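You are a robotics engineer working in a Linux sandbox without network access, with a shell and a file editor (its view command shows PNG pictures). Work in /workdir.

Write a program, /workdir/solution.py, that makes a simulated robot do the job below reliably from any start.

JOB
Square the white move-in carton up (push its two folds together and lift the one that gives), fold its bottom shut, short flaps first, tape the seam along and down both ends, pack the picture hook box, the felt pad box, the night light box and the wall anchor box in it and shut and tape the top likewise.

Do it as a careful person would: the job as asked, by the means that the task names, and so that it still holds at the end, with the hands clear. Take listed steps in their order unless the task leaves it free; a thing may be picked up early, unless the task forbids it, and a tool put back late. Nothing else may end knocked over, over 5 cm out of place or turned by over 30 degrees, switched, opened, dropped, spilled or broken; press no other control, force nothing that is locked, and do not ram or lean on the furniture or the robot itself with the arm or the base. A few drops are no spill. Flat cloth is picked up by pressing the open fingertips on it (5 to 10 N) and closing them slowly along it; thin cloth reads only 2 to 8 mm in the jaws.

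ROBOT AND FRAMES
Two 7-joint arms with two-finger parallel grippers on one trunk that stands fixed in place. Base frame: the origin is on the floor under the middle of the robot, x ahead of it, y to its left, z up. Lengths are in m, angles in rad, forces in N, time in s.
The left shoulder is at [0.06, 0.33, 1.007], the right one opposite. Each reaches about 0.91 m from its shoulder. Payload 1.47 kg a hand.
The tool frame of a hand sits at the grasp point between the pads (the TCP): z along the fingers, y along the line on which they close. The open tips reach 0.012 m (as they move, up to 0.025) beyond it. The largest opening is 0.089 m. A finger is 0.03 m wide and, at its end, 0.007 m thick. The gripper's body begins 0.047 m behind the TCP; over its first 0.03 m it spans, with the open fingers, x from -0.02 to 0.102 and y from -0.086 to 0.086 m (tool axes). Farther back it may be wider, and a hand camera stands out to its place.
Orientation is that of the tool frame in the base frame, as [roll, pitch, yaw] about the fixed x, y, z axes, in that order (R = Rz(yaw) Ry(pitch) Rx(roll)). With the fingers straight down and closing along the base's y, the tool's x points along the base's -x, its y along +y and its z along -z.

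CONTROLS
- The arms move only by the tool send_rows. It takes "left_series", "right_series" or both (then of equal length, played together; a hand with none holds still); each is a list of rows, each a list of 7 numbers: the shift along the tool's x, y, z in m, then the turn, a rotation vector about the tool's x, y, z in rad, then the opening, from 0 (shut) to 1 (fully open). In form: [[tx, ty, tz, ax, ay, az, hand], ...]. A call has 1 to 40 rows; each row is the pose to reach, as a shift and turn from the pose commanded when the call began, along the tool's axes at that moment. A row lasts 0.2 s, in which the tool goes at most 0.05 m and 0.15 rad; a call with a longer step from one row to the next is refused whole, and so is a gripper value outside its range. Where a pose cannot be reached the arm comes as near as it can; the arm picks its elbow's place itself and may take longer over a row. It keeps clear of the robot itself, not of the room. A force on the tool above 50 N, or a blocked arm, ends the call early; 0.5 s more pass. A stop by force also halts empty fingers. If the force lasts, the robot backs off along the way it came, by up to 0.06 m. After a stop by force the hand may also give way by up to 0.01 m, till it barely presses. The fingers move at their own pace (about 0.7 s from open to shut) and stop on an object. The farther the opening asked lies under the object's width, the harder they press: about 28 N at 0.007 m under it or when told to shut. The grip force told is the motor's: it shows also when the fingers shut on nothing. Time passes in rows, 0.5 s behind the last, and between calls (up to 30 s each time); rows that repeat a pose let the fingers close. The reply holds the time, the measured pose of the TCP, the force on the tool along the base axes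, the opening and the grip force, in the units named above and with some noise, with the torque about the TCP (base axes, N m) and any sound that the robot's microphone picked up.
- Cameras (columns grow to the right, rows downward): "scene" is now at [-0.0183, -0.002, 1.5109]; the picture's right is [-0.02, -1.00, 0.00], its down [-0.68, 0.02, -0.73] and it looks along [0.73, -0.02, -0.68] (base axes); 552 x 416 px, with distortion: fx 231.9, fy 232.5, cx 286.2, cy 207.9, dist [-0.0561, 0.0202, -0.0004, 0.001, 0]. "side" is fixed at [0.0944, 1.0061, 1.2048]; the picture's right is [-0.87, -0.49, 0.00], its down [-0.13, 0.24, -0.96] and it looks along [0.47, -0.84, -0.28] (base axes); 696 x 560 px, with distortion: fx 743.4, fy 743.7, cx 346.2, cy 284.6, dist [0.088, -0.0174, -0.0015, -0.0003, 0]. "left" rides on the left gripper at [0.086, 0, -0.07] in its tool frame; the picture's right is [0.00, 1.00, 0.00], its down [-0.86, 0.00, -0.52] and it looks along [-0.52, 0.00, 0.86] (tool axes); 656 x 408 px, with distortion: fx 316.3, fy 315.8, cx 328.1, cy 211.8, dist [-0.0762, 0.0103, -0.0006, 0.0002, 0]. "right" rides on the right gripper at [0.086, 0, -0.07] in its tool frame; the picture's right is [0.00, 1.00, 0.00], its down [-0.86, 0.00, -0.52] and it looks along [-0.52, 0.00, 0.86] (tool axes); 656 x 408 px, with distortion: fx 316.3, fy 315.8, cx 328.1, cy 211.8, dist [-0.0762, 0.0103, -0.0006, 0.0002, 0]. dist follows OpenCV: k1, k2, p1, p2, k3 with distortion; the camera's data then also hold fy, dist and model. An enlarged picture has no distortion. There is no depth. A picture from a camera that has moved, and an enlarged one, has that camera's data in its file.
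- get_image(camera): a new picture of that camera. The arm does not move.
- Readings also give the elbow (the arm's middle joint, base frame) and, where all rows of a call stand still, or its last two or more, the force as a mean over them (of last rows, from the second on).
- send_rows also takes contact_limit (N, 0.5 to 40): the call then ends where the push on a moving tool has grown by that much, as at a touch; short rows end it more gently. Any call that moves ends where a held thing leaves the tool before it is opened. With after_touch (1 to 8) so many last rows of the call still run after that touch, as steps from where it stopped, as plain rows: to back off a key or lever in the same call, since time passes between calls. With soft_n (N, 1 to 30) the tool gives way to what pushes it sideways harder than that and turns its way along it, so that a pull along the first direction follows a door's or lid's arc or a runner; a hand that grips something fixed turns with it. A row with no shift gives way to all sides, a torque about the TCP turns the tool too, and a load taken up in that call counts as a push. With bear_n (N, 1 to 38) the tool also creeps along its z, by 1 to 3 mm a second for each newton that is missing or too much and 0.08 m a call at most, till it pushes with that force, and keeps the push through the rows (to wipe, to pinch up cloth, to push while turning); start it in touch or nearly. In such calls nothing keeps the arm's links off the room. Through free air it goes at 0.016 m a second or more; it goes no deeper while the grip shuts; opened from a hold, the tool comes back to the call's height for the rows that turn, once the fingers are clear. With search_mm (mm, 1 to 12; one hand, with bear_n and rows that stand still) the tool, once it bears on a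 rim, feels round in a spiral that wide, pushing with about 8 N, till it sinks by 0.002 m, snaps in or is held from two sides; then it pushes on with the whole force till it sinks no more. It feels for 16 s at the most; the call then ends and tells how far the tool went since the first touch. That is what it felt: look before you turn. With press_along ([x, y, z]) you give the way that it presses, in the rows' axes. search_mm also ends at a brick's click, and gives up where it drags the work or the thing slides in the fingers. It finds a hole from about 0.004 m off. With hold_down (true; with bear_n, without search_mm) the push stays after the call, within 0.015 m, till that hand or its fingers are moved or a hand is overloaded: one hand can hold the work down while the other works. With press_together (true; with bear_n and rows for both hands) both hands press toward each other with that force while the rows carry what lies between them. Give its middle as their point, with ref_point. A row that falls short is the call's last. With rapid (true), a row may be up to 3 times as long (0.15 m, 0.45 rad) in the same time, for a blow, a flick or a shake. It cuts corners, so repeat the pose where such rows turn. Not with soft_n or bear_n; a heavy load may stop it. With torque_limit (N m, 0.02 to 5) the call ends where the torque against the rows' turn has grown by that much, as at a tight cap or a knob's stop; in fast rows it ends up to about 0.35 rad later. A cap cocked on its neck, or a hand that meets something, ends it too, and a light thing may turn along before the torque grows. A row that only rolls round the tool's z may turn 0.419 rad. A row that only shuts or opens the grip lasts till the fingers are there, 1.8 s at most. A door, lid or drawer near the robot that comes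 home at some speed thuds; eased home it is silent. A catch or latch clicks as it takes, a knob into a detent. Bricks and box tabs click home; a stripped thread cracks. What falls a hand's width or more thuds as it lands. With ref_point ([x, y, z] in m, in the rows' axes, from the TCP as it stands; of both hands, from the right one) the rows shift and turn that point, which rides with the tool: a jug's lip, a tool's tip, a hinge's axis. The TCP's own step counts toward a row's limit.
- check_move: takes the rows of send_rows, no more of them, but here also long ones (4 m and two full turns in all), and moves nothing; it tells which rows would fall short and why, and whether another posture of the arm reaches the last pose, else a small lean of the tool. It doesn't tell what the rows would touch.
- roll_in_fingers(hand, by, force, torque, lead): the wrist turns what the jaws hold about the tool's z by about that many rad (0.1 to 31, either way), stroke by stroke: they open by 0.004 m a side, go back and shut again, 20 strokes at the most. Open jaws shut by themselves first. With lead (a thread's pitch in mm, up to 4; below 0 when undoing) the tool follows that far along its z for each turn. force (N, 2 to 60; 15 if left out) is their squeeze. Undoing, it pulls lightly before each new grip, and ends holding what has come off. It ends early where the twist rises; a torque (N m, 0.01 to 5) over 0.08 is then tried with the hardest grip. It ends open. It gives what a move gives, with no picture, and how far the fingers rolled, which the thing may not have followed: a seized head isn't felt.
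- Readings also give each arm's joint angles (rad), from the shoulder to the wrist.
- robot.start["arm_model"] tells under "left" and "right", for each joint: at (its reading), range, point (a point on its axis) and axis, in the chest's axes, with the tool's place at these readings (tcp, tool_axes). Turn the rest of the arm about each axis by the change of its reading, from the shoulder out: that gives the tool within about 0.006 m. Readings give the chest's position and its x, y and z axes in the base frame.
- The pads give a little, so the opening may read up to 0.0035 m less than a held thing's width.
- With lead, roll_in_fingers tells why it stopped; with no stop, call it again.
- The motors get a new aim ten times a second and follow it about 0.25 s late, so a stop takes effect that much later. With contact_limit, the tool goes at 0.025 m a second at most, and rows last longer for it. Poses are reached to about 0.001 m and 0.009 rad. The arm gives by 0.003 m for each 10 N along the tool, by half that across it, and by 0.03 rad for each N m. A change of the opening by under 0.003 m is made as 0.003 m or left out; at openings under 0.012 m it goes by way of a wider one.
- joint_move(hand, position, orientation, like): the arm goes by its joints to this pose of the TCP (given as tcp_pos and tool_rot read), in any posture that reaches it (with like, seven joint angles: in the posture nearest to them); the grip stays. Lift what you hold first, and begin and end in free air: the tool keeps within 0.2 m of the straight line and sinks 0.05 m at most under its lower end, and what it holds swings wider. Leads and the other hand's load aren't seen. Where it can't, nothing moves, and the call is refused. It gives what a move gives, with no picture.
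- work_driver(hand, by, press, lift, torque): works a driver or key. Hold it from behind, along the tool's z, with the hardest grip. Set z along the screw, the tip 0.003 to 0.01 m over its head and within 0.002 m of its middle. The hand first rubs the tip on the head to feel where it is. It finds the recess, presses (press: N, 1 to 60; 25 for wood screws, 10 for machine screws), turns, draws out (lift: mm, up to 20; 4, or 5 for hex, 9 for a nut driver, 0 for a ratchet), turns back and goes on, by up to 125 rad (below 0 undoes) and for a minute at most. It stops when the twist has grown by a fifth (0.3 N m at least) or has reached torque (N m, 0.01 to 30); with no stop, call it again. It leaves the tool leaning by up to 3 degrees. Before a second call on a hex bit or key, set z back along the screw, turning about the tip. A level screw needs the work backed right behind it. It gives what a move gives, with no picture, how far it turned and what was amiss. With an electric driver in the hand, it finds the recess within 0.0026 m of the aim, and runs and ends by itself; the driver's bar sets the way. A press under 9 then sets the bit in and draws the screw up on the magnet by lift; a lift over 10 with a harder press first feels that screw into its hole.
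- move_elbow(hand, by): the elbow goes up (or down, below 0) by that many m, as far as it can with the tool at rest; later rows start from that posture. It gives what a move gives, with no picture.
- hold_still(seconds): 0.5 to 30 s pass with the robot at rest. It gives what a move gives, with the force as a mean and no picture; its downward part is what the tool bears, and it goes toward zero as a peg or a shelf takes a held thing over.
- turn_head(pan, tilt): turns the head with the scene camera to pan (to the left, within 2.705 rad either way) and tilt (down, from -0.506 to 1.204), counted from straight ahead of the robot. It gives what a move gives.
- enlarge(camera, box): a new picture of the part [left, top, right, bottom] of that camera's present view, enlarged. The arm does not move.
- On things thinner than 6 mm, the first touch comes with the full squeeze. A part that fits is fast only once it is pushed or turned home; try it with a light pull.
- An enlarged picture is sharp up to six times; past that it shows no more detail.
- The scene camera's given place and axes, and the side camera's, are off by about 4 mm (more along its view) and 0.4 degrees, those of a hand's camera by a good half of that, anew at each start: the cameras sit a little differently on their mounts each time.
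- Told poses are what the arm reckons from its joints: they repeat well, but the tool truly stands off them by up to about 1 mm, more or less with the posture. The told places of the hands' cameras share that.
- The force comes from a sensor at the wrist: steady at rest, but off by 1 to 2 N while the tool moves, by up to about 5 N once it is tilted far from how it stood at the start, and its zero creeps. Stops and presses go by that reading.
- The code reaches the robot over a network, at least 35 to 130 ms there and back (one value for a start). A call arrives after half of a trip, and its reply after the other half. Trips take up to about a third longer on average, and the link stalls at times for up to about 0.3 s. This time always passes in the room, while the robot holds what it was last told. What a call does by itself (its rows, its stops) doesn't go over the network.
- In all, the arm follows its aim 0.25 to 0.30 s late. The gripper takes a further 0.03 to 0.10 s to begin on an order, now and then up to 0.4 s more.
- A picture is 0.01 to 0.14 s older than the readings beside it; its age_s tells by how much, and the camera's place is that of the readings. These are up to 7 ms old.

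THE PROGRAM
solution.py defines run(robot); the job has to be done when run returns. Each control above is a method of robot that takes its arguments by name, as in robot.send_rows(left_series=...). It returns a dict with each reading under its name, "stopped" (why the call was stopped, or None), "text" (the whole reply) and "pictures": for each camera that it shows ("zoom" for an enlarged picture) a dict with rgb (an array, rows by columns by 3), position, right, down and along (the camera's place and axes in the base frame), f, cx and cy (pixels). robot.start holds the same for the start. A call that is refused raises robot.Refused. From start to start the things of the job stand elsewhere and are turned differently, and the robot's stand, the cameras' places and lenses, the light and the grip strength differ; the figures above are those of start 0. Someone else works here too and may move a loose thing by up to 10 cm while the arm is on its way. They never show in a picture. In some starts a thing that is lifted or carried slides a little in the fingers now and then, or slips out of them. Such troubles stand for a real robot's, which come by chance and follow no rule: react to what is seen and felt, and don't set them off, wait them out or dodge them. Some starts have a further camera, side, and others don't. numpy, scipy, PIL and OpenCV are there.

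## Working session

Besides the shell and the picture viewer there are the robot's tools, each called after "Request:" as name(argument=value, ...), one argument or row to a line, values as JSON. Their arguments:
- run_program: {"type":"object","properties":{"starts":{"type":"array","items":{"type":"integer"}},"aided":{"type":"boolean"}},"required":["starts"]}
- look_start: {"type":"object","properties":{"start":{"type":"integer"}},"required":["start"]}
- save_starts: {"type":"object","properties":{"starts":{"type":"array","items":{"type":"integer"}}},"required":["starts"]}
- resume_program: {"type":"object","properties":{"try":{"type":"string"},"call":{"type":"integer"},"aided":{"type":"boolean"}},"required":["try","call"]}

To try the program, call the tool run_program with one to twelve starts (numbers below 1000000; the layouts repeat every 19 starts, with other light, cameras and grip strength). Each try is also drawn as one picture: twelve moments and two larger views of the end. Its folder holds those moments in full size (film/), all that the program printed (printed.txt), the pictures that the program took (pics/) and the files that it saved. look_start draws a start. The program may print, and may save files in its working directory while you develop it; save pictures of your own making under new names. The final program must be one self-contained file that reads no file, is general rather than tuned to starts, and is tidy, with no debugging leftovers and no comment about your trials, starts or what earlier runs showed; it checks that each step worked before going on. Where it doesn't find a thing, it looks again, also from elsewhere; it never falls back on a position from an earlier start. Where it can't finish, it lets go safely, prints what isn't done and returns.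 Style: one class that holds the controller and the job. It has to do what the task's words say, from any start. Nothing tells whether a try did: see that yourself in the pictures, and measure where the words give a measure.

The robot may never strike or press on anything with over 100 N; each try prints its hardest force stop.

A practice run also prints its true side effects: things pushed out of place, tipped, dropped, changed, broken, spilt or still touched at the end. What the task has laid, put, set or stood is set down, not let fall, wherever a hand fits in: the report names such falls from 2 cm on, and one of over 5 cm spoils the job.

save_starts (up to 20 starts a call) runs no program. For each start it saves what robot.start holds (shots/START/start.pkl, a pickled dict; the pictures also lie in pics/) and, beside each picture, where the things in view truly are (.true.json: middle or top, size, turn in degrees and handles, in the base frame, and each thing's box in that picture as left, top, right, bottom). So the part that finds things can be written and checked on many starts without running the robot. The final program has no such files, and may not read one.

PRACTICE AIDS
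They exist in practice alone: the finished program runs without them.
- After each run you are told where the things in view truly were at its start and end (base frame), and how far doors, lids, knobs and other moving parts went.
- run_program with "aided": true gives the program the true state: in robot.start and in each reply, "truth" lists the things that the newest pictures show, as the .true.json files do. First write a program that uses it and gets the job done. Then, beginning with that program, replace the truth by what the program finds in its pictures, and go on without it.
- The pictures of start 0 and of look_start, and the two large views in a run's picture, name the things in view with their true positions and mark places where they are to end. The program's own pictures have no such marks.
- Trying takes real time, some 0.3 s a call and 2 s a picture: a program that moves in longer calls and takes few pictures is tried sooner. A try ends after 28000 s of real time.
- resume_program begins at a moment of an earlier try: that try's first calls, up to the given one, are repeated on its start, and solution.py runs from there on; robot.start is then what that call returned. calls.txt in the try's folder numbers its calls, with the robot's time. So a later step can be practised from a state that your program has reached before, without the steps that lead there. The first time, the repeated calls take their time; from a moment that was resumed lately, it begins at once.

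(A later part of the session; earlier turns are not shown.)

```bash
cd /workdir; cat src/a_head.py
```

```text
"""Square up a flat carton, tape its bottom, pack four small boxes and tape its top."""
import contextlib
import math
import re
from collections import namedtuple
from functools import partial

import cv2
import numpy as np
from scipy.optimize import least_squares
from scipy.spatial.transform import Rotation

HANDS = ("left", "right")
SIDES = {"left": 1, "right": -1}
UP = np.array([0.0, 0.0, 1.0])
AHEAD = np.array([1.0, 0.0, 0.0])
TABLE = 0.74
LEFT_HALF, RIGHT_HALF = np.array([0.68, 0.14, TABLE]), np.array([0.68, -0.48, TABLE])

# The carton: walls between their creases, card and flaps.
LENGTH, WIDTH, HEIGHT, CARD, FLAP = 0.22, 0.15, 0.102, 0.0035, 0.075
SHORT_HINGE = HEIGHT / 2 - 0.004          # above the walls' middle
SHEAR = 2                                 # degrees by which the creases spring back with the short flaps folded in
FLAT = (LENGTH + WIDTH, HEIGHT + 2 * FLAP)
FLAT_TOP = TABLE + 0.008
ON_FLAPS = TABLE + FLAP + HEIGHT / 2      # height of the walls' middle, bottom up
ON_END = TABLE + (LENGTH + CARD) / 2      # the same, standing on an end
UPRIGHT = TABLE + (HEIGHT + CARD) / 2     # the same, standing on its bottom

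# How its upper flaps may stand: the left, the near, the right and the far one, in degrees inward.
ALL_UP, SHUT = (0, 0, 0, 0), (None,) * 4
LONG_UP, SHORT_UP, AJAR = (0, None, 0, None), (None, 0, None, 0), (45, None, 45, None)
SPREAD = {"left": -35, "right": -85}      # beyond where the long flaps rest while the carton is packed

# The boxes in packing order, with the colours of their lids. They go into two stacks across the seam.
Box = namedtuple("Box", "name length width height label stripe")
BOXES = (
    Box("picture hook box", 0.082, 0.052, 0.034, "yellow", "black"),
    Box("felt pad box", 0.084, 0.048, 0.028, "green", "white"),
    Box("night light box", 0.078, 0.056, 0.038, "azure", "yellow"),
    Box("wall anchor box", 0.080, 0.050, 0.033, "red", "white"),
)
BOARD = TABLE + 0.009                     # what they lie on at first
FLOOR = TABLE + 0.009                     # of the upright carton
STACKS = ((0.032, 26), (-0.043, 0))       # near edge along the seam, and the lean that clears the end wall
BOX_PITCH = 20                            # of the fingers, which keeps the camera above the carton's rim

# The tape gun lying on its side; x runs from the middle of its roll toward its tip.
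GUN = namedtuple("Tool", "name")("tape gun")
GUN_GRIP = np.array([-0.083, -0.0255, TABLE + 0.036])
GUN_RIM = np.array([0.106, -0.064, TABLE + 0.001])   # what it leans on when it is tilted
ROLLER = np.array([0.108, -0.0595, TABLE + 0.030])
ROLLER_RADIUS = 0.0125
HUB_RADIUS, ROLL_RADIUS, ROLL_TOP = 0.0365, 0.054, TABLE + 0.055
TAPE_ENDS = {ON_FLAPS: 0.066, UPRIGHT: 0.066}       # how far the roller goes down an end wall
NEAR_LEAN = 63                            # of the gun at the near wall, which it then meets almost end on

OPEN = 0.089
FAST, EASY, SLOW = 0.04, 0.012, 0.004     # metres a row
SHOULDERS = {"left": np.array([0.06, 0.33, 1.007]), "right": np.array([0.06, -0.33, 1.007])}
PARKED = {"left": np.array([0.38, 0.64, 1.08]), "right": np.array([0.38, -0.64, 1.08])}
LEAST_TWIST = {"left": -225.0, "right": -170.0}
HAND_CORNERS = np.array([(x, y * side, z) for side in (-1, 1) for x, y, z in (
    (0.0, 0.09, -0.055), (0.108, 0.02, -0.068), (-0.058, 0.02, -0.122), (-0.038, 0.051, -0.15))])
SIGHT_DOUBT = np.array([0.006] * 3 + [0.007] * 3)    # of the scene camera's place and axes

MAP_CORNER, MAP_CELL, MAP_SHAPE = np.array([0.25, -0.9]), 0.004, (220, 380)

Pose = namedtuple("Pose", "at axes gap", defaults=(None,))
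Place = namedtuple("Place", "x y yaw")
Shape = namedtuple("Shape", "base rise flaps", defaults=((),))


class Trouble(Exception):
    """A step has not worked."""


class OutOfReach(Trouble):
    """An arm has fallen short of its pose."""


def sin(degrees):
    return math.sin(math.radians(degrees))


def cos(degrees):
    return math.cos(math.radians(degrees))


def wrap(degrees, period=360.0):
    return (degrees + period / 2) % period - period / 2


def unit(vector):
    return np.asarray(vector, float) / np.linalg.norm(vector)


def heading(degrees):
    return np.array([cos(degrees), sin(degrees), 0.0])


def bearing(vector):
    return math.degrees(math.atan2(vector[1], vector[0]))


def point(place, along=0.0, across=0.0, z=0.0):
    """A point given in the frame of a thing on the table; z is its height above the floor."""
    c, s = cos(place.yaw), sin(place.yaw)
    return np.array([place.x + along * c - across * s, place.y + along * s + across * c, z])


def between(start, end, share):
    return Place(*(a + (b - a) * share for a, b in zip(start, end)))


def apart(one, other):
    return math.hypot(one.x - other.x, one.y - other.y)


def frame(z, x):
    """Tool axes with the fingers along z and the camera toward x."""
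    z = unit(z)
    x = unit(x - z * (x @ z))
    y = np.array([z[1] * x[2] - z[2] * x[1], z[2] * x[0] - z[0] * x[2], z[0] * x[1] - z[1] * x[0]])
    return np.column_stack([x, y, z])


def leaning(toward, degrees, camera):
    """Tool axes with the fingers down and the wrist leaning toward a direction."""
    return frame(-UP * cos(degrees) - toward * sin(degrees), camera)


def finger_reach(gap):
    """How far the fingertips stand beyond the TCP at this opening."""
    return math.sqrt(0.055 ** 2 - (gap / 2 - 0.009) ** 2) - 0.0298


def tips_at(at, axes, gap=0.0):
    """The pose that has the middle between the fingertips at this point."""
    return Pose(at - axes[:, 2] * finger_reach(gap), axes, gap)


def touching(at, normal, axes, gap=0.0):
    """The pose whose fingertips just touch the face that has this point and normal."""
    depth = 0.014 * abs(axes[:, 0] @ normal) + (gap / 2 + 0.007) * abs(axes[:, 1] @ normal)
    return tips_at(at + normal * depth, axes, gap)


def shifted(pose, by):
    return pose._replace(at=pose.at + by)


def joined(outer, inner):
    """A pose that is given in the frame of another, in the frame that holds that one."""
    return Pose(outer.at + outer.axes @ inner.at, outer.axes @ inner.axes, inner.gap)


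def inverse(pose):
    return Pose(-pose.axes.T @ pose.at, pose.axes.T, pose.gap)


def crosswise(place):
    """The direction across a thing that points away from the robot."""
    return heading(wrap(place.yaw + 90, 180))


def lying_pose(place, z=0.0):
    return Pose(point(place, z=z), frame(UP, heading(place.yaw)))


def swing_twist(axes):
    """Split tool axes into the tilt from straight down and the camera's heading."""
    z = axes[:, 2]
    level = math.hypot(z[0], z[1])
    swing = np.array([z[1], -z[0], 0.0]) * (math.atan2(level, -z[2]) / max(level, 1e-9))
    return swing, bearing(Rotation.from_rotvec(-swing).apply(axes[:, 0]))


def from_swing_twist(swing, twist):
    return Rotation.from_rotvec(swing).as_matrix() @ frame(-UP, heading(twist))


def turn_between(one, other):
    return Rotation.from_matrix(one.T @ other).as_rotvec()


def spare_reach(hand, pose):
    """How far the wrist stays inside the range of its arm, neither stretched nor folded."""
    z = pose.axes[:, 2]
    offset = pose.at - 0.247 * z - SHOULDERS[hand]
    axial = offset @ z
    span = np.hypot(axial, np.sqrt(np.maximum((offset ** 2).sum(-1) - axial ** 2, 0.0)) - 0.076)
    return np.minimum(0.645 - span, span - 0.125)


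def within_reach(hand, pose):
    """A pose in free air, drawn toward the shoulder as far as the arm needs."""
    back = unit((SHOULDERS[hand] - pose.at) * [1, 1, 0])
    for distance in np.arange(0.0, 0.2, 0.005):
        if spare_reach(hand, shifted(pose, back * distance)) > 0.012:
            return shifted(pose, back * distance)
    return pose


def spare_room(carton, pose):
    """How far a hand stays from the upright carton and its spread flaps."""
    corners = pose.at + HAND_CORNERS @ pose.axes.T
    along, across = local(carton, corners)
    side = WIDTH / 2 + np.interp(corners[:, 2], [UPRIGHT + HEIGHT / 2, UPRIGHT + HEIGHT / 2 + FLAP], [0.003, 0.035])
    return np.max([abs(along) - LENGTH / 2, abs(across) - side, corners[:, 2] - TABLE - HEIGHT - FLAP], axis=0).min()


def corrected(picture, error):
    """The picture with its camera shifted and turned."""
    turn = Rotation.from_rotvec(error[3:])
    return dict(picture, position=picture["position"] + error[:3],
                **{key: turn.apply(picture[key]) for key in ("right", "down", "along")})


def project(picture, points):
    """Pixels (column, row) of points in the base frame."""
    offset = np.asarray(points, float) - np.asarray(picture["position"])
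    depth = np.maximum(offset @ np.asarray(picture["along"]), 1e-3)
    x = np.clip(offset @ np.asarray(picture["right"]) / depth, -2.0, 2.0)
    y = np.clip(offset @ np.asarray(picture["down"]) / depth, -2.0, 2.0)
    if picture.get("dist") is not None:
        k1, k2, p1, p2, k3 = picture["dist"]
        r = x * x + y * y
        bulge = 1 + r * (k1 + r * (k2 + r * k3))
        x, y = (x * bulge + 2 * p1 * x * y + p2 * (r + 2 * x * x),
                y * bulge + 2 * p2 * x * y + p1 * (r + 2 * y * y))
    return np.stack([picture["cx"] + picture["f"] * x,
                     picture["cy"] + (picture.get("fy") or picture["f"]) * y], -1)


def sight_lines(picture, pixels):
    """The directions in which the camera sees these pixels."""
    lens = np.array([[picture["f"], 0, picture["cx"]], [0, picture.get("fy") or picture["f"], picture["cy"]], [0, 0, 1]])
    level = cv2.undistortPoints(np.float64(pixels)[:, None], lens, np.float64(picture.get("dist", np.zeros(5))))[:, 0]
    return picture["along"] + level @ np.array([picture["right"], picture["down"]])


def sample(image, pixels, border=cv2.BORDER_REPLICATE):
    pixels = np.atleast_2d(pixels).astype(np.float32)
    grid = pixels if pixels.ndim == 3 else pixels[None]
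    values = cv2.remap(image, grid[..., 0], grid[..., 1], cv2.INTER_LINEAR, borderMode=border)
    return values if pixels.ndim == 3 else values[0]


def placed(place, points):
    """Points of a thing's own frame in the base frame."""
    c, s = cos(place.yaw), sin(place.yaw)
    return np.asarray(points) @ np.array([[c, s, 0], [-s, c, 0], [0, 0, 1]]) + [place.x, place.y, 0]


def local(place, points):
    """Points of the base frame along and across a thing."""
    offset = points - point(place)
    return offset @ heading(place.yaw), offset @ heading(place.yaw + 90)


def lattice(xs, ys, z):
    x, y = np.meshgrid(xs, ys, indexing="ij")
    return np.stack([x, y, np.full_like(x, z)], -1)


def patch(back, front, right, left):
    """Points that fill a rectangle in a thing's own frame."""
    along, across = (np.linspace(a, b, 2 + int((b - a) / 0.03)) for a, b in ((back, front), (right, left)))
    return lattice(along, across, 0.0).reshape(-1, 3)


MAP = lattice(*(MAP_CORNER[i] + MAP_CELL * np.arange(MAP_SHAPE[i]) for i in range(2)), 0.0)


def plan_view(picture, z):
    """The picture as a map of the level plane at height z; black where it is not seen."""
    return sample(picture["rgb"], project(picture, MAP + z * UP), cv2.BORDER_CONSTANT)


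def colours(rgb):
    """Masks of the colours that tell the things apart."""
    r, g, b = np.moveaxis(np.log(rgb.astype(np.float32) + 8), -1, 0)
    seen = rgb.max(-1) > 0
    return {
        "blue": (b - r > 0.22) & (b - g > 0.05),
        "azure": (b - r > 0.6) & (b - g > 0.22) & (b > math.log(90)),
        "white": (abs(b - r) < 0.22) & (abs(g - r) < 0.15) & (g > math.log(105)),
        "red": (r - g > 0.6) & (g - b < 0.25),
        "orange": (r - b > 0.75) & (g - b > 0.3) & (r - g > 0.28),
        "yellow": (g - b > 0.6) & (r - g < 0.28),
        "green": (g - r > 0.22) & (g - b > 0.1),
        "black": seen & (rgb.max(-1) < 75),
        "seen": seen,
    }


def best_match(layers, stencil, radius, yaws):
    """Place and score of the best match of a stencil, which gives one weight map a layer."""
    cells = np.arange(-round(radius / MAP_CELL), round(radius / MAP_CELL) + 1) * MAP_CELL
    x, y = np.meshgrid(cells, cells, indexing="ij")
    best = (-np.inf, None)
    for yaw in yaws:
        weights = stencil(x * cos(yaw) + y * sin(yaw), y * cos(yaw) - x * sin(yaw))
        shares = [cv2.filter2D(layer.astype(np.float32), -1, np.float32(weight / weight.sum()),
                               borderType=cv2.BORDER_CONSTANT) for layer, weight in zip(layers, weights)]
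        score = np.prod(np.maximum(shares, 0.0), axis=0) ** (1 / len(layers))
        cell = np.unravel_index(score.argmax(), score.shape)
        if score[cell] > best[0]:
            best = (float(score[cell]), Place(*(MAP_CORNER + MAP_CELL * np.array(cell)), float(yaw)))
    return best[1], best[0]


def outline(corners, closed=True):
    corners = [np.asarray(corner, float) for corner in corners]
    return list(zip(corners, corners[1:] + corners[:1] * closed))


def rectangle(length, width, z):
    return outline([(a * length / 2, b * width / 2, z) for a, b in ((1, 1), (-1, 1), (-1, -1), (1, -1))])


def circle(radius, z):
    return outline([heading(angle) * radius + UP * z for angle in range(0, 360, 15)])


FLAT_EDGES = rectangle(*FLAT, FLAT_TOP)
GUN_EDGES = circle(ROLL_RADIUS, ROLL_TOP) + circle(HUB_RADIUS, ROLL_TOP) + [
    (np.array([-0.185, side, z]), np.array([-0.065, side, z]))
    for side, z in ((-0.0375, TABLE + 0.04), (-0.0135, TABLE + 0.02))]
GUN_PADS = Pose(GUN_GRIP, frame(heading(90), AHEAD))


def on_gun(pitch):
    """The hand on the gun's handle, in the gun's frame."""
    return Pose(GUN_GRIP, leaning(-AHEAD, pitch, AHEAD), 0.0)


def slipped(hold, along, turn, aside=0.0):
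    """A hold on the gun after that has slid along the pads and turned between them (in rad)."""
    pads = joined(GUN_PADS, inverse(lying_pose(Place(along, 0.0, math.degrees(turn)), aside)))
    return joined(pads, joined(inverse(GUN_PADS), hold))


def upright_hold(gun):
    """The most upright hold that is in reach: it leaves the wrist most room at the carton's near wall."""
    holds = [on_gun(pitch) for pitch in range(0, 36, 5)]
    return next((hold for hold in holds if spare_reach("right", joined(lying_pose(gun), hold)) > 0.012), holds[-1])


def block(length, width, height, foot=TABLE):
    return Shape(np.array([corner for corner, _ in rectangle(length, width, foot)]), UP * height)


def tube(angle):
    """The carton on its side with its end walls raised by this angle, in the frame of the flat."""
    fold = np.array([-FLAT[0] / 2, -FLAT[1] / 2, TABLE + CARD / 2])
    wall = np.array([WIDTH * cos(angle), 0.0, WIDTH * sin(angle) + CARD])
    return Shape(fold + [0 * AHEAD, LENGTH * AHEAD, LENGTH * AHEAD + wall, wall], np.array([0.0, FLAT[1], 0.0]))


def standing(middle, angles, shear=SHEAR):
    """The carton with its walls' middle at this height and those upper flaps that have an angle."""
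    base, rise, _ = block(LENGTH + CARD, WIDTH + CARD, middle + HEIGHT / 2 - TABLE)
    base[:, 0] += base[:, 1] * sin(shear if middle == ON_FLAPS else -shear)
    flaps = [(a + 0.005 * unit(b - a), b - 0.005 * unit(b - a), FLAP * (UP * cos(angle) - unit((a + b) * [1, 1, 0]) * sin(angle)))
             for (a, b), angle in zip(outline(base + rise), angles) if angle is not None]
    return Shape(base, rise, flaps)


ENDWISE = Shape(block(HEIGHT + FLAP, WIDTH + CARD, 0.0).base - FLAP / 2 * AHEAD, (LENGTH + CARD) * UP)


def seen_edges(picture, place, shape):
    """The edges of those faces of a prism that look toward the camera, and the outlines of its flaps."""
    def keyed(lines):
        return {tuple(np.round(a + b, 4)): (a, b) for a, b in lines}

    base, rise, flaps = shape
    eye = np.array([*local(place, np.asarray(picture["position"])), picture["position"][2]])
    edges = {}
    for face in [base, base + rise] + [np.array([a, b, b + rise, a + rise]) for a, b in outline(base)]:
        normal = unit(np.cross(face[1] - face[0], face[2] - face[1]))
        normal *= np.sign(normal @ (face.mean(0) - base.mean(0) - rise / 2))
        if normal @ unit(eye - face.mean(0)) > 0.08:
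            edges.update(keyed(outline(face)))
    for a, b, flap in flaps:
        edges.pop(*keyed([(a, b)]), None)
        edges.update(keyed(outline([a, a + flap, b + flap, b], closed=False)))
    return list(edges.values())


def fit_edges(picture, edges, guess, shift, turn):
    """Slide and turn a thing's edges onto those in the picture: its place and the share that is seen."""
    points, directions = [], []
    spacing = sum(np.linalg.norm(b - a) for a, b in edges) / 130
    for a, b in edges:
        count = max(1, round(np.linalg.norm(b - a) / spacing))
        points += [a + (b - a) * (i + 0.5) / count for i in range(count)]
        directions += [unit(b - a)] * count
    points, directions = np.array(points), np.array(directions)
    size = np.sqrt((points[:, :2] ** 2).sum(1).mean())
    metres = np.linalg.norm(placed(guess, points.mean(0)) - picture["position"]) / picture["f"]
    image = np.log(picture["rgb"].astype(np.float32) + 25)

    def contrast(view, place, offsets, across):
        pixels = project(picture, placed(place, points)[None] + offsets[:, None])
        tangent = project(picture, placed(place, points + 0.001 * directions)) - project(picture, placed(place, points))
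        normal = tangent[:, ::-1] * [1, -1] * across / (np.linalg.norm(tangent, axis=1, keepdims=True) + 1e-9)
        jump = np.linalg.norm(sample(view, pixels + normal) - sample(view, pixels - normal), axis=-1)
        return jump / (jump + 0.25)

    step = max(min(shift / 5, size / 22), 0.8 * metres)
    leads = [guess]
    while True:
        across = max(1.2, step / metres)
        view = cv2.GaussianBlur(image, (0, 0), 0.6 * across)
        span = np.arange(-round(shift / step), round(shift / step) + 1) * step
        offsets = lattice(span, span, 0.0).reshape(-1, 3)
        yaw_step = math.degrees(step / size)
        found = []
        for lead in leads:
            trials = []
            for k in range(-round(turn / yaw_step), round(turn / yaw_step) + 1):
                trial = lead._replace(yaw=lead.yaw + k * yaw_step)
                scores = contrast(view, trial, offsets, across).mean(1)
                trials += [(scores[i], Place(trial.x + offsets[i, 0], trial.y + offsets[i, 1], trial.yaw))
                           for i in np.argsort(scores)[-12:]]
            found += trials
        leads = []
        for _, place in sorted(found, reverse=True):
            if len(leads) < 4 and all(apart(place, other) + size * abs(math.radians(place.yaw - other.yaw))
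                                      > 2.5 * step for other in leads):
                leads.append(place)
        if step < 0.6 * metres:
            seen = contrast(view, leads[0], np.zeros((1, 3)), 1.5) > 0.25
            return leads[0], float(seen.mean())
        shift, turn, step = step, yaw_step * (turn > 0), step / 2
```

```bash
cd /workdir; cat src/b_ctrl.py
```

```text
class CartonJob:
    """The two arms, the cameras and the steps of the job."""

    def __init__(self, robot):
        self.robot = robot
        self.reply = robot.start
        self.aim = {hand: self.pose(hand) for hand in HANDS}
        self.zero = {hand: np.zeros(3) for hand in HANDS}
        self.held = {hand: None for hand in HANDS}
        self.sounds = ""
        self.sight_error, self.sightings = np.zeros(6), []
        self.overview = self.clearance = self.table_edge = None
        self.carton = self.shape = self.flaps = self.bottom_near = self.gun = self.gun_home = self.first_slip = None
        self.middle, self.top_folded = ON_FLAPS, False
        self.gun_hold = self.first_hold = self.box_grip = None

    # Moving the arms

    def call(self, control, **arguments):
        reply = getattr(self.robot, control)(**arguments)
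        if "left_tcp_pos" in reply:
            self.reply = reply
        self.sounds += " ".join(line for line in reply["text"].splitlines() if line.startswith("heard"))
        return reply

    def pose(self, hand):
        axes = Rotation.from_euler("xyz", self.reply[f"{hand}_tool_rot"]).as_matrix()
        return Pose(np.array(self.reply[f"{hand}_tcp_pos"]), axes, self.reply[f"{hand}_width"])

    def tare(self, *hands):
        for hand in hands:
            self.zero[hand] = np.array(self.reply[f"{hand}_ft_force"])

    def force(self, hand):
        """The force that the hand exerts, counted from its last taring."""
        return self.zero[hand] - self.reply[f"{hand}_ft_force"]

    def wait(self, seconds):
        self.call("hold_still", seconds=seconds)

    def rows(self, paths, speed, turn):
        """Cut the hands' paths into rows that are played together."""
        rows, last = [], {hand: self.aim[hand] for hand in paths}
        for poses in zip(*paths.values()):
            goal = {hand: pose._replace(gap=last[hand].gap) if pose.gap is None else pose
                    for hand, pose in zip(paths, poses)}
            turns = {hand: turn_between(last[hand].axes, goal[hand].axes) for hand in paths}
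            count = math.ceil(max(max(np.linalg.norm(goal[hand].at - last[hand].at) / speed,
                                      np.linalg.norm(turns[hand]) / turn, 1.0) for hand in paths))
            for share in np.arange(1, count + 1) / count:
                rows.append({hand: Pose(last[hand].at + (goal[hand].at - last[hand].at) * share,
                                        last[hand].axes @ Rotation.from_rotvec(turns[hand] * share).as_matrix(),
                                        goal[hand].gap) for hand in paths})
            last = goal
        return rows

    def send(self, rows, **options):
        """One call of send_rows; returns why it ended early, if it did."""
        series = {}
        for hand in rows[0]:
            start = self.aim[hand]
            series[f"{hand}_series"] = [
                [*map(float, start.axes.T @ (row[hand].at - start.at)),
                 *map(float, turn_between(start.axes, row[hand].axes)),
                 float(np.clip(row[hand].gap / OPEN, 0.0, 1.0))] for row in rows]
        reply = self.call("send_rows", **series, **options)
        self.aim.update(rows[-1])
        reason = reply["stopped"] or next((line for line in reply["text"].splitlines() if "out of reach" in line), None)
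        if reason:
            for hand in HANDS if reply["stopped"] else rows[0]:
                self.aim[hand] = self.pose(hand)._replace(gap=self.aim[hand].gap)
        for hand, thing in self.held.items():
            if thing and (self.pose(hand).gap < 0.005 or self.reply[f"{hand}_finger_force"] < 2.0):
                self.held[hand] = None
                raise Trouble(f"the {thing.name} has slipped out of the {hand} hand")
        return reason

    def move(self, paths, speed=FAST, turn=0.12):
        """Take each hand of paths through its poses, all in step."""
        rows, shortfalls = self.rows(paths, speed, turn), 0
        while rows:
            batch = rows[:min(40, int(2.8 / turn))]
            reason = self.send(batch)
            if not reason:
                rows = rows[len(batch):]
                continue
            done = int(re.search(r"row (\d+)", reason + " row 1").group(1))
            if "out of reach" in reason:
                shortfalls += 1
                if shortfalls > 8 or any(np.linalg.norm(self.aim[hand].at - goal.at) > 0.012
                                         or np.linalg.norm(turn_between(self.aim[hand].axes, goal.axes)) > 0.06
                                         for hand, goal in batch[done - 1].items()):
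                    raise OutOfReach(reason)
            elif "left the tool" in reason:
                done = min(done, len(rows) - 1)
            else:
                raise Trouble(reason)
            rows = self.rows({hand: [row[hand] for row in rows[done:]] for hand in paths}, speed * 1.01, turn * 1.01)

    def go(self, hand, *poses, speed=FAST, turn=0.12):
        self.move({hand: poses}, speed, turn)

    def nudge(self, hand, by, speed=EASY):
        self.go(hand, shifted(self.aim[hand], by), speed=speed)

    def grip(self, hand, gap):
        """Open or shut the jaws where they are; returns the opening reached."""
        self.go(hand, self.aim[hand]._replace(gap=gap))
        return self.pose(hand).gap

    def touch(self, hand, by, newtons=2.0):
        """Move until the hand meets something; returns whether it did."""
        rows = self.rows({hand: [shifted(self.aim[hand], by)]}, 0.002, 0.1)[:40]
        return bool(self.send(rows, contact_limit=newtons))

    def press(self, hand, direction, newtons, limit, give=0.0008):
        """Push on by short steps, which leave the other hand's hold alone; returns whether the force is reached."""
        gone = 0.0
        for _ in range(20):
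            missing = newtons - self.force(hand) @ direction
            if abs(missing) < 0.2 * newtons:
                return True
            step = float(np.clip(missing * give, -0.006, 0.006))
            gone += step
            if gone > limit:
                break
            self.nudge(hand, direction * step, SLOW)
        return False

    def hold_down(self, hand, newtons, give=0.0008, limit=0.022):
        if not self.press(hand, -UP, newtons, limit, give):
            raise Trouble(f"the {hand} hand finds nothing firm to press on")

    def way(self, hand, goal, height):
        """A way through free air, no lower than height, that keeps the wrist within its turn."""
        start = self.aim[hand]
        (swing, twist), (goal_swing, goal_twist) = swing_twist(start.axes), swing_twist(goal.axes)
        wound = bearing(start.at - SHOULDERS[hand]) + SIDES[hand] * math.degrees(self.reply[f"{hand}_joint angles"][6])
        twist = wound + wrap(twist - wound)
        goal_twist = LEAST_TWIST[hand] + (goal_twist - LEAST_TWIST[hand]) % 360
        begin, end = (pose.at + UP * max(0.0, height - pose.at[2]) for pose in (start, goal))
        poses = [within_reach(hand, Pose(begin + (end - begin) * share,
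                                         from_swing_twist(swing + (goal_swing - swing) * share,
                                                          twist + (goal_twist - twist) * share), goal.gap))
                 for share in np.linspace(0, 1, 7)]
        return [poses[0]._replace(gap=start.gap)] + poses[1:] + [within_reach(hand, goal)]

    def travel(self, goals, height):
        """Take hands through free air to their goals; an arm that gets stuck goes by its joints."""
        try:
            self.move({hand: self.way(hand, goal, height) for hand, goal in goals.items()})
        except OutOfReach:
            for hand, goal in goals.items():
                self.swing(hand, self.way(hand, goal, height)[-2])
                self.go(hand, *self.way(hand, goal, height)[-2:])
        for hand in goals:      # A row that falls short under load leaves the robot with another aim than is noted here.
            if not self.held[hand] and np.linalg.norm(self.pose(hand).at - self.aim[hand].at) > 0.003:
                goal, self.aim[hand] = self.aim[hand], self.pose(hand)._replace(gap=self.aim[hand].gap)
                self.go(hand, goal)

    def swing(self, hand, pose):
        """Go to a pose by the joints, into the posture with the elbow up and the wrist unwound."""
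        azimuth = bearing(pose.at - SHOULDERS[hand])
        twist = wrap(swing_twist(pose.axes)[1] - azimuth)
        like = [-SIDES[hand] * math.radians(azimuth), 0.1, 0.0, 1.7, 0.0, 1.4, SIDES[hand] * math.radians(twist)]
        try:
            self.call("joint_move", hand=hand, position=pose.at.tolist(), like=like,
                      orientation=Rotation.from_matrix(pose.axes).as_euler("xyz").tolist())
        except self.robot.Refused as refusal:
            raise OutOfReach(f"the {hand} arm finds no way: {refusal}") from refusal
        self.aim[hand] = self.pose(hand)._replace(gap=self.aim[hand].gap)

    def parked(self, hand):
        return np.linalg.norm(self.aim[hand].at - PARKED[hand]) < 0.01

    def park(self, *hands, height=1.06):
        """Take hands out of the view, and undo the twist that the arms gather on their ways."""
        goals = {hand: Pose(PARKED[hand], frame(-UP, AHEAD)) for hand in hands if not self.parked(hand)}
        if goals:
            self.travel(goals, height)
        for hand, goal in goals.items():
            if max(abs(self.reply[f"{hand}_joint angles"][joint]) for joint in (2, 4)) > 0.35:
                with contextlib.suppress(OutOfReach):
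                    self.swing(hand, goal)
```

```bash
cd /workdir; cat src/c_see.py src/e_run.py; cat e.py
```

```text
    # Looking

    def picture(self, control, **arguments):
        picture = dict(next(iter(self.call(control, **arguments)["pictures"].values())))
        return corrected(picture, self.sight_error) if arguments["camera"] == "scene" else picture

    def correct_sight(self, seen, true):
        """Correct the scene camera by a point that it has seen and a hand camera has measured from nearby."""
        def misfit(error):
            camera = corrected(self.overview, error - self.sight_error)
            return np.hstack([(project(camera, spot) - pixel) / 0.35 for pixel, spot in self.sightings] + [error / SIGHT_DOUBT])

        self.sightings.append((project(self.overview, seen), true))
        error = least_squares(misfit, self.sight_error).x
        self.overview, self.sight_error = corrected(self.overview, error - self.sight_error), error

    def look_around(self):
        self.overview = self.picture("get_image", camera="scene")
        return self.overview

    def look_at(self, spot, radius):
        """An enlarged picture of the scene camera."""
        rows, columns = self.overview["rgb"].shape[:2]
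        half = self.overview["f"] * radius / ((spot - self.overview["position"]) @ self.overview["along"])
        half = np.minimum([half, half * rows / columns], [columns / 2, rows / 2])
        middle = np.clip(project(self.overview, spot), half, [columns, rows] - half)
        return self.picture("enlarge", camera="scene", box=[int(v) for v in (*(middle - half), *(middle + half))])

    def views(self, hand, spot):
        """Pictures of the table: from the head, first round this spot, and then from a hand held over it."""
        yield self.look_at(spot, 0.4)
        self.park(*HANDS)
        yield self.look_around()
        for half in (LEFT_HALF, RIGHT_HALF):
            yield self.look_at(half, 0.45)
        self.travel({hand: Pose(np.array([0.45, spot[1], 1.1]), leaning(-AHEAD, 45, AHEAD), OPEN)}, 1.06)
        picture = self.picture("get_image", camera=hand)
        self.park(hand)
        yield picture

    def find_flat(self):
        """The flat carton; its yaw points from the fold that stays down to the fold that lifts."""
        def stencil(along, across):
            outside = np.maximum(abs(along) - FLAT[0] / 2, abs(across) - FLAT[1] / 2)
            return outside < 0, (outside >= 0) & (outside < 0.02)

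        for view in self.views("right", (LEFT_HALF + 2 * RIGHT_HALF) / 3):
            masks = colours(plan_view(view, FLAT_TOP))
            rough, score = best_match([masks["white"], masks["blue"]], stencil, 0.26, range(-180, 0, 4))
            if score < 0.7:
                continue
            picture = self.look_at(point(rough, z=FLAT_TOP), 0.32)
            flat, seen = fit_edges(picture, FLAT_EDGES, rough, 0.02, 5)
            if seen < 0.6:
                continue
            grey = picture["rgb"].mean(-1).astype(np.float32)
            slots = []
            for side in (-1, 1):
                strip = lattice(side * (LENGTH - WIDTH) / 2 + np.linspace(-0.008, 0.008, 17),
                                np.r_[-0.115:-0.06:0.005, 0.065:0.12:0.005], FLAT_TOP)
                shade = np.median(sample(grey, project(picture, placed(flat, strip))), axis=1)
                slots.append(shade.min() / shade.max())
            return flat if slots[0] < slots[1] else flat._replace(yaw=flat.yaw + 180)
        raise Trouble("the flat carton is not to be seen")

    def fit_flat(self, guess):
        """The flat carton where it should be, or else wherever it has got to."""
        picture = self.look_at(point(guess, z=FLAT_TOP), 0.32)
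        flat, seen = fit_edges(picture, FLAT_EDGES, guess, 0.025, 6)
        return flat if seen > 0.6 else self.find_flat()

    def look_at_shape(self, place, shape, margin):
        corners = placed(place, np.vstack(seen_edges(self.overview, place, shape)))
        return self.look_at((corners.min(0) + corners.max(0)) / 2, 0.24 + margin)

    def find_shape(self, shapes):
        """Which of these shapes the carton has, and its place: near the last, or wherever it has got to."""
        fits, guess = [], self.carton
        for shift, turn, handicap in ((0.02, 8, 0.0), (0.12, 24, 0.08)):
            picture = self.look_at_shape(guess, list(shapes.values())[len(shapes) // 2], shift)
            for name, shape in shapes.items():
                place, seen = fit_edges(picture, seen_edges(picture, guess, shape), guess, shift, turn)
                fits.append((seen - handicap, name, place))
            seen, name, place = max(fits, key=lambda fit: fit[0])
            if seen > 0.8:
                break
        if seen < 0.58:
            raise Trouble("the carton does not stand as it should")
        self.carton, self.shape = place, shapes[name]
        return name

    def glimpse(self, shape, shift, turn):
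        """The place of the carton while the hands hide a part of it, or None."""
        picture = self.look_at_shape(self.carton, shape, 0.75 * shift)
        place, seen = fit_edges(picture, seen_edges(picture, self.carton, shape), self.carton, shift, turn)
        return place if seen > 0.4 else None

    def stays_put(self):
        place = self.glimpse(self.shape, 0.11, 0)
        return place is not None and apart(place, self.carton) < 0.006

    def find_tube(self):
        """Look at the carton on its side; returns how far its end walls are raised."""
        return self.find_shape({angle: tube(angle) for angle in (2, 15, 30, 45, 60, 72, 82, 90, 98, 106)})

    def find_carton(self, middle, *flaps, shears=(SHEAR,)):
        """Look where the standing carton is now; its upper flaps stand at one of these sets of angles."""
        self.flaps, _ = self.find_shape({(angles, shear): standing(middle, angles, shear) for angles in flaps for shear in shears})
        return self.carton

    def find_open_tube(self):
        return self.find_carton(ON_FLAPS, ALL_UP, shears=range(-12, 13, 4))

    def find_box(self, box):
        """A box by the colours of its lid, wherever it lies outside the carton."""
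        def stencil(along, across):
            outside = np.maximum(abs(along) - box.length / 2, abs(across) - box.width / 2)
            stripe = across > 0.27 * box.width
            return (outside < 0) & ~stripe, (outside < 0) & stripe, (outside > 0.004) & (outside < 0.016)

        def match(picture):
            masks = colours(plan_view(picture, BOARD + box.height))
            along, across = local(self.carton, MAP)
            label = masks[box.label] & ((abs(along) > LENGTH / 2) | (abs(across) > WIDTH / 2))
            return best_match([label, masks[box.stripe], ~label], stencil, 0.07, range(-180, 180, 6))

        for view in self.views("left", LEFT_HALF):
            rough, score = match(view)
            if score > 0.35:
                picture = self.look_at(point(rough, z=BOARD + box.height), 0.15)
                rough, score = match(picture)
                place, seen = max((self.fit_box(picture, box, rough._replace(yaw=rough.yaw + turn), 0.026)
                                   for turn in (0, 90)), key=lambda fit: fit[1])
                if score > 0.5 and seen > 0.7:
                    return place
        raise Trouble(f"the {box.name} is not to be seen")

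    @staticmethod
    def fit_box(picture, box, guess, shift):
        shapes = [block(box.length, box.width, box.height, foot) for foot in (BOARD, TABLE)]
        return max((fit_edges(picture, seen_edges(picture, guess, shape), guess, shift, 12) for shape in shapes),
                   key=lambda fit: fit[1])

    def find_gun(self):
        """The middle of the gun's roll, and the way that its tip points."""
        def stencil(along, across):
            radius = np.hypot(along, across)
            handle = (abs(along + 0.125) < 0.055) & (abs(across - GUN_GRIP[1]) < 0.012)
            return radius < 0.03, (radius > 0.038) & (radius < 0.052), handle

        for view in self.views("right", RIGHT_HALF):
            masks = colours(plan_view(view, TABLE + 0.05))
            rough, score = best_match([masks["red"], masks["orange"], masks["red"]], stencil, 0.2, range(-180, 180, 6))
            gun = self.fit_gun(rough) if score > 0.6 else None
            if gun:
                return gun
        raise Trouble("the tape gun is not to be seen")

    def fit_gun(self, guess):
        gun, seen = fit_edges(self.look_at(point(guess, -0.05, z=TABLE + 0.04), 0.2), GUN_EDGES, guess, 0.015, 8)
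        return gun if seen > 0.55 else None

    def find_slip(self):
        """How the held gun lies between the pads, by the rim of its red hub in the hand camera's picture."""
        def misfit(slip):
            to_gun = joined(slipped(self.first_hold, *slip), inverse(self.pose("right")))
            eye, ways = to_gun.at + to_gun.axes @ picture["position"], lines @ to_gun.axes.T
            return np.linalg.norm(eye[:2] + ways[:, :2] * (ROLL_TOP - eye[2]) / ways[:, 2:], axis=1) - HUB_RADIUS

        picture = self.picture("get_image", camera="right")
        r, g, b = cv2.split(cv2.blur(np.float32(picture["rgb"]), (5, 5)))
        red = cv2.morphologyEx(np.uint8((r - b > 12) & (g - b < 0.27 * (r - b))), cv2.MORPH_OPEN, np.ones((9, 9), np.uint8))
        blobs, _ = cv2.findContours(red, cv2.RETR_EXTERNAL, cv2.CHAIN_APPROX_NONE)
        rim = max(blobs, key=cv2.contourArea, default=np.zeros((0, 1, 2)))[::4, 0]
        rim = rim[((rim > 0) & (rim + 1 < red.shape[::-1])).all(1)]
        if len(rim) > 30:
            lines = sight_lines(picture, rim)
            fit = least_squares(misfit, np.zeros(3), loss="soft_l1", f_scale=0.0003)
            if np.mean(abs(fit.fun) < 0.001) > 0.6 and abs(fit.x[2]) < 0.008:
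                return fit.x[:2]
        raise Trouble("the tape gun hangs askew in the hand")

    def check_hold(self):
        """Allow for how far the gun has slid and turned between the pads; returns whether that is little."""
        slip = self.find_slip() - self.first_slip
        self.gun_hold = slipped(self.first_hold, *slip)
        self.note('slip', np.round(slip * [1000, 57.3], 1))
        return abs(slip[0]) < 0.012 and abs(slip[1]) < 0.15

    def map_table(self, flat=None):
        """Chart the table's front edge and how far each spot lies from anything but the flat carton."""
        view = plan_view(self.look_around(), TABLE)
        masks = colours(view)
        bare = masks["blue"] & ~masks["azure"]
        if flat:
            light = np.where(bare, view[..., 2], 0)[:, abs(MAP[0, :, 1] + 0.15) < 0.4]
            rows = np.percentile(light, 70, axis=1)
            self.table_edge = MAP[np.argmax(rows > 0.75 * np.median(light[light > 0])), 0, 0]
            along, across = local(flat, MAP)
            bare |= (abs(along) < FLAT[0] / 2 + 0.014) & (abs(across) < FLAT[1] / 2 + 0.014)
        taken = ~bare & (MAP[..., 0] > self.table_edge + 0.015)
        taken = cv2.morphologyEx(np.uint8(taken), cv2.MORPH_OPEN, np.ones((8, 8), np.uint8))
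        along, across = local(self.gun, MAP)
        taken[np.hypot(along, across) < 0.056] = 1
        taken[(along > -0.19) & (along < 0.12) & (abs(across - GUN_GRIP[1]) < 0.015)] = 1
        self.clearance = MAP_CELL * (cv2.distanceTransform(1 - taken, cv2.DIST_L2, 5)
                                     - cv2.distanceTransform(taken, cv2.DIST_L2, 5))

    def room(self, points):
        """How far the nearest of each set of points stays from other things."""
        return sample(self.clearance, ((points[..., :2] - MAP_CORNER) / MAP_CELL)[..., ::-1]).min(-1)

    def best_spot(self, wish, yaws, zones, foot, poses, swept=None):
        """The place near wish with room in its zones, the table under its foot and its poses in reach."""
        grid = lattice(wish.x % 0.01 + np.arange(0.42, 0.76, 0.01), wish.y + np.arange(-0.25, 0.25, 0.01), 0.0).reshape(-1, 3)
        best = (-np.inf, wish)
        for yaw in yaws:
            origin = Place(0.0, 0.0, yaw)
            margins = [self.room(grid[:, None] + placed(origin, zones)),
                       grid[:, 0] + placed(origin, foot)[:, 0].min() - self.table_edge]
            margins += [spare_reach(hand, shifted(pose, grid)) for hand, pose in poses(origin)]
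            for share in (0.25, 0.5, 0.75) if swept is not None else ():
                passing = grid[:, None] * share + placed(between(wish, origin, share), swept)
                margins.append(self.room(passing) + 0.012)
            score = (np.minimum(np.min(margins, axis=0), 0.015) * 30 + np.minimum(margins, 0.03).sum(0)
                     - np.linalg.norm(grid - point(wish), axis=1) - 0.002 * abs(yaw - wish.yaw))
            if score.max() > best[0]:
                best = (score.max(), Place(*grid[score.argmax(), :2], yaw))
        return best[1]

    # The whole job

    def withdraw(self):
        """Put down what the hands hold, let go of the carton and park."""
        def rise(hand):
            if self.held[hand]:
                raised = shifted(self.aim[hand], max(0.0, self.middle + 0.25 - self.aim[hand].at[2]) * UP)
                self.go(hand, within_reach(hand, raised), speed=0.02)

        def put_down(hand):
            if self.held[hand] == GUN:
                self.put_gun_back()
            elif self.held[hand]:
                self.put_aside(hand)

        def let_go(hand):
            if not self.held[hand] and not self.parked(hand):
                self.grip(hand, min(OPEN, self.pose(hand).gap + 0.015))
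                self.go(hand, within_reach(hand, shifted(self.aim[hand], 0.06 * UP)), speed=EASY)

        def leave(hand):
            if not self.held[hand]:
                self.park(hand)

        for action in (rise, put_down, let_go, leave) * 2:
            for hand in HANDS[::-1]:
                with contextlib.suppress(Trouble, self.robot.Refused):
                    action(hand)

    def attempt(self, step):
        """Do a step; if it fails, let go and begin it anew from what is then seen."""
        for tries_left in range(5, -1, -1):
            try:
                return step()
            except (Trouble, self.robot.Refused) as trouble:
                print(f"Trouble: {trouble}")
                self.withdraw()
                if not tries_left or any(self.held.values()):
                    raise

    def stages(self):
        return [("squaring the carton up", [self.survey, self.square_up]),
                ("folding the bottom's short flaps", [self.stand_up, self.swing_round, self.fold_short_flaps, self.crease_short_flaps]),
                ("shutting and taping the bottom", [self.seal]),
                ("turning the carton upright", [self.turn_upright, self.spread_long_flaps]),
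                *((f"packing the {box.name}", [partial(self.pack, box)]) for box in BOXES),
                ("shutting and taping the top", [self.seal])]

    def do_job(self):
        stages = self.stages()
        for index, (_, steps) in enumerate(stages):
            try:
                for step in steps:
                    self.attempt(step)
            except (Trouble, self.robot.Refused):
                print("Not done: " + "; ".join(name for name, _ in stages[index:]) + ".")
                return
        print("The carton is packed and taped.")


def run(robot):
    CartonJob(robot).do_job()
def stepwise(j):
    """dev: cut the wall strokes of lay_tape into 4 mm calls"""
    go=j.go
    def slow(hand,*poses,speed=FAST,turn=0.12):
        d=poses[0].at-j.aim[hand].at
        if speed==0.006 and len(poses)==1 and abs(d[2])>0.03 and np.hypot(*d[:2])<0.005:
            a=j.aim[hand]
            for s in np.linspace(0,1,int(abs(d[2])/0.004)+1)[1:]:
                go(hand,poses[0]._replace(at=a.at+d*s),speed=speed); g=joined(j.pose('right'),inverse(j.gun_hold)); log('  note depth %.1f'%(1000*(j.middle+HEIGHT/2+CARD/2-(g.at+g.axes@ROLLER)[2])))
        else: go(hand,*poses,speed=speed,turn=turn)
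    j.go=slow
def lifts(j,n):
    j.find_carton(UPRIGHT,SHORT_UP)
    for k in range(n):
        try:
            j.take_gun(); log('  note grip',j.reply['right_finger_force'])
            w=j.gun_way(j.gun)
            for part in (w[:3],w[3:6],w[6:7],w[7:]):
                j.go('right',*part,speed=0.03,turn=0.09); j.check_hold()
            j.put_gun_back()
        except Trouble as t:
            log('!!',t); j.withdraw(); j.gun=j.find_gun()
```

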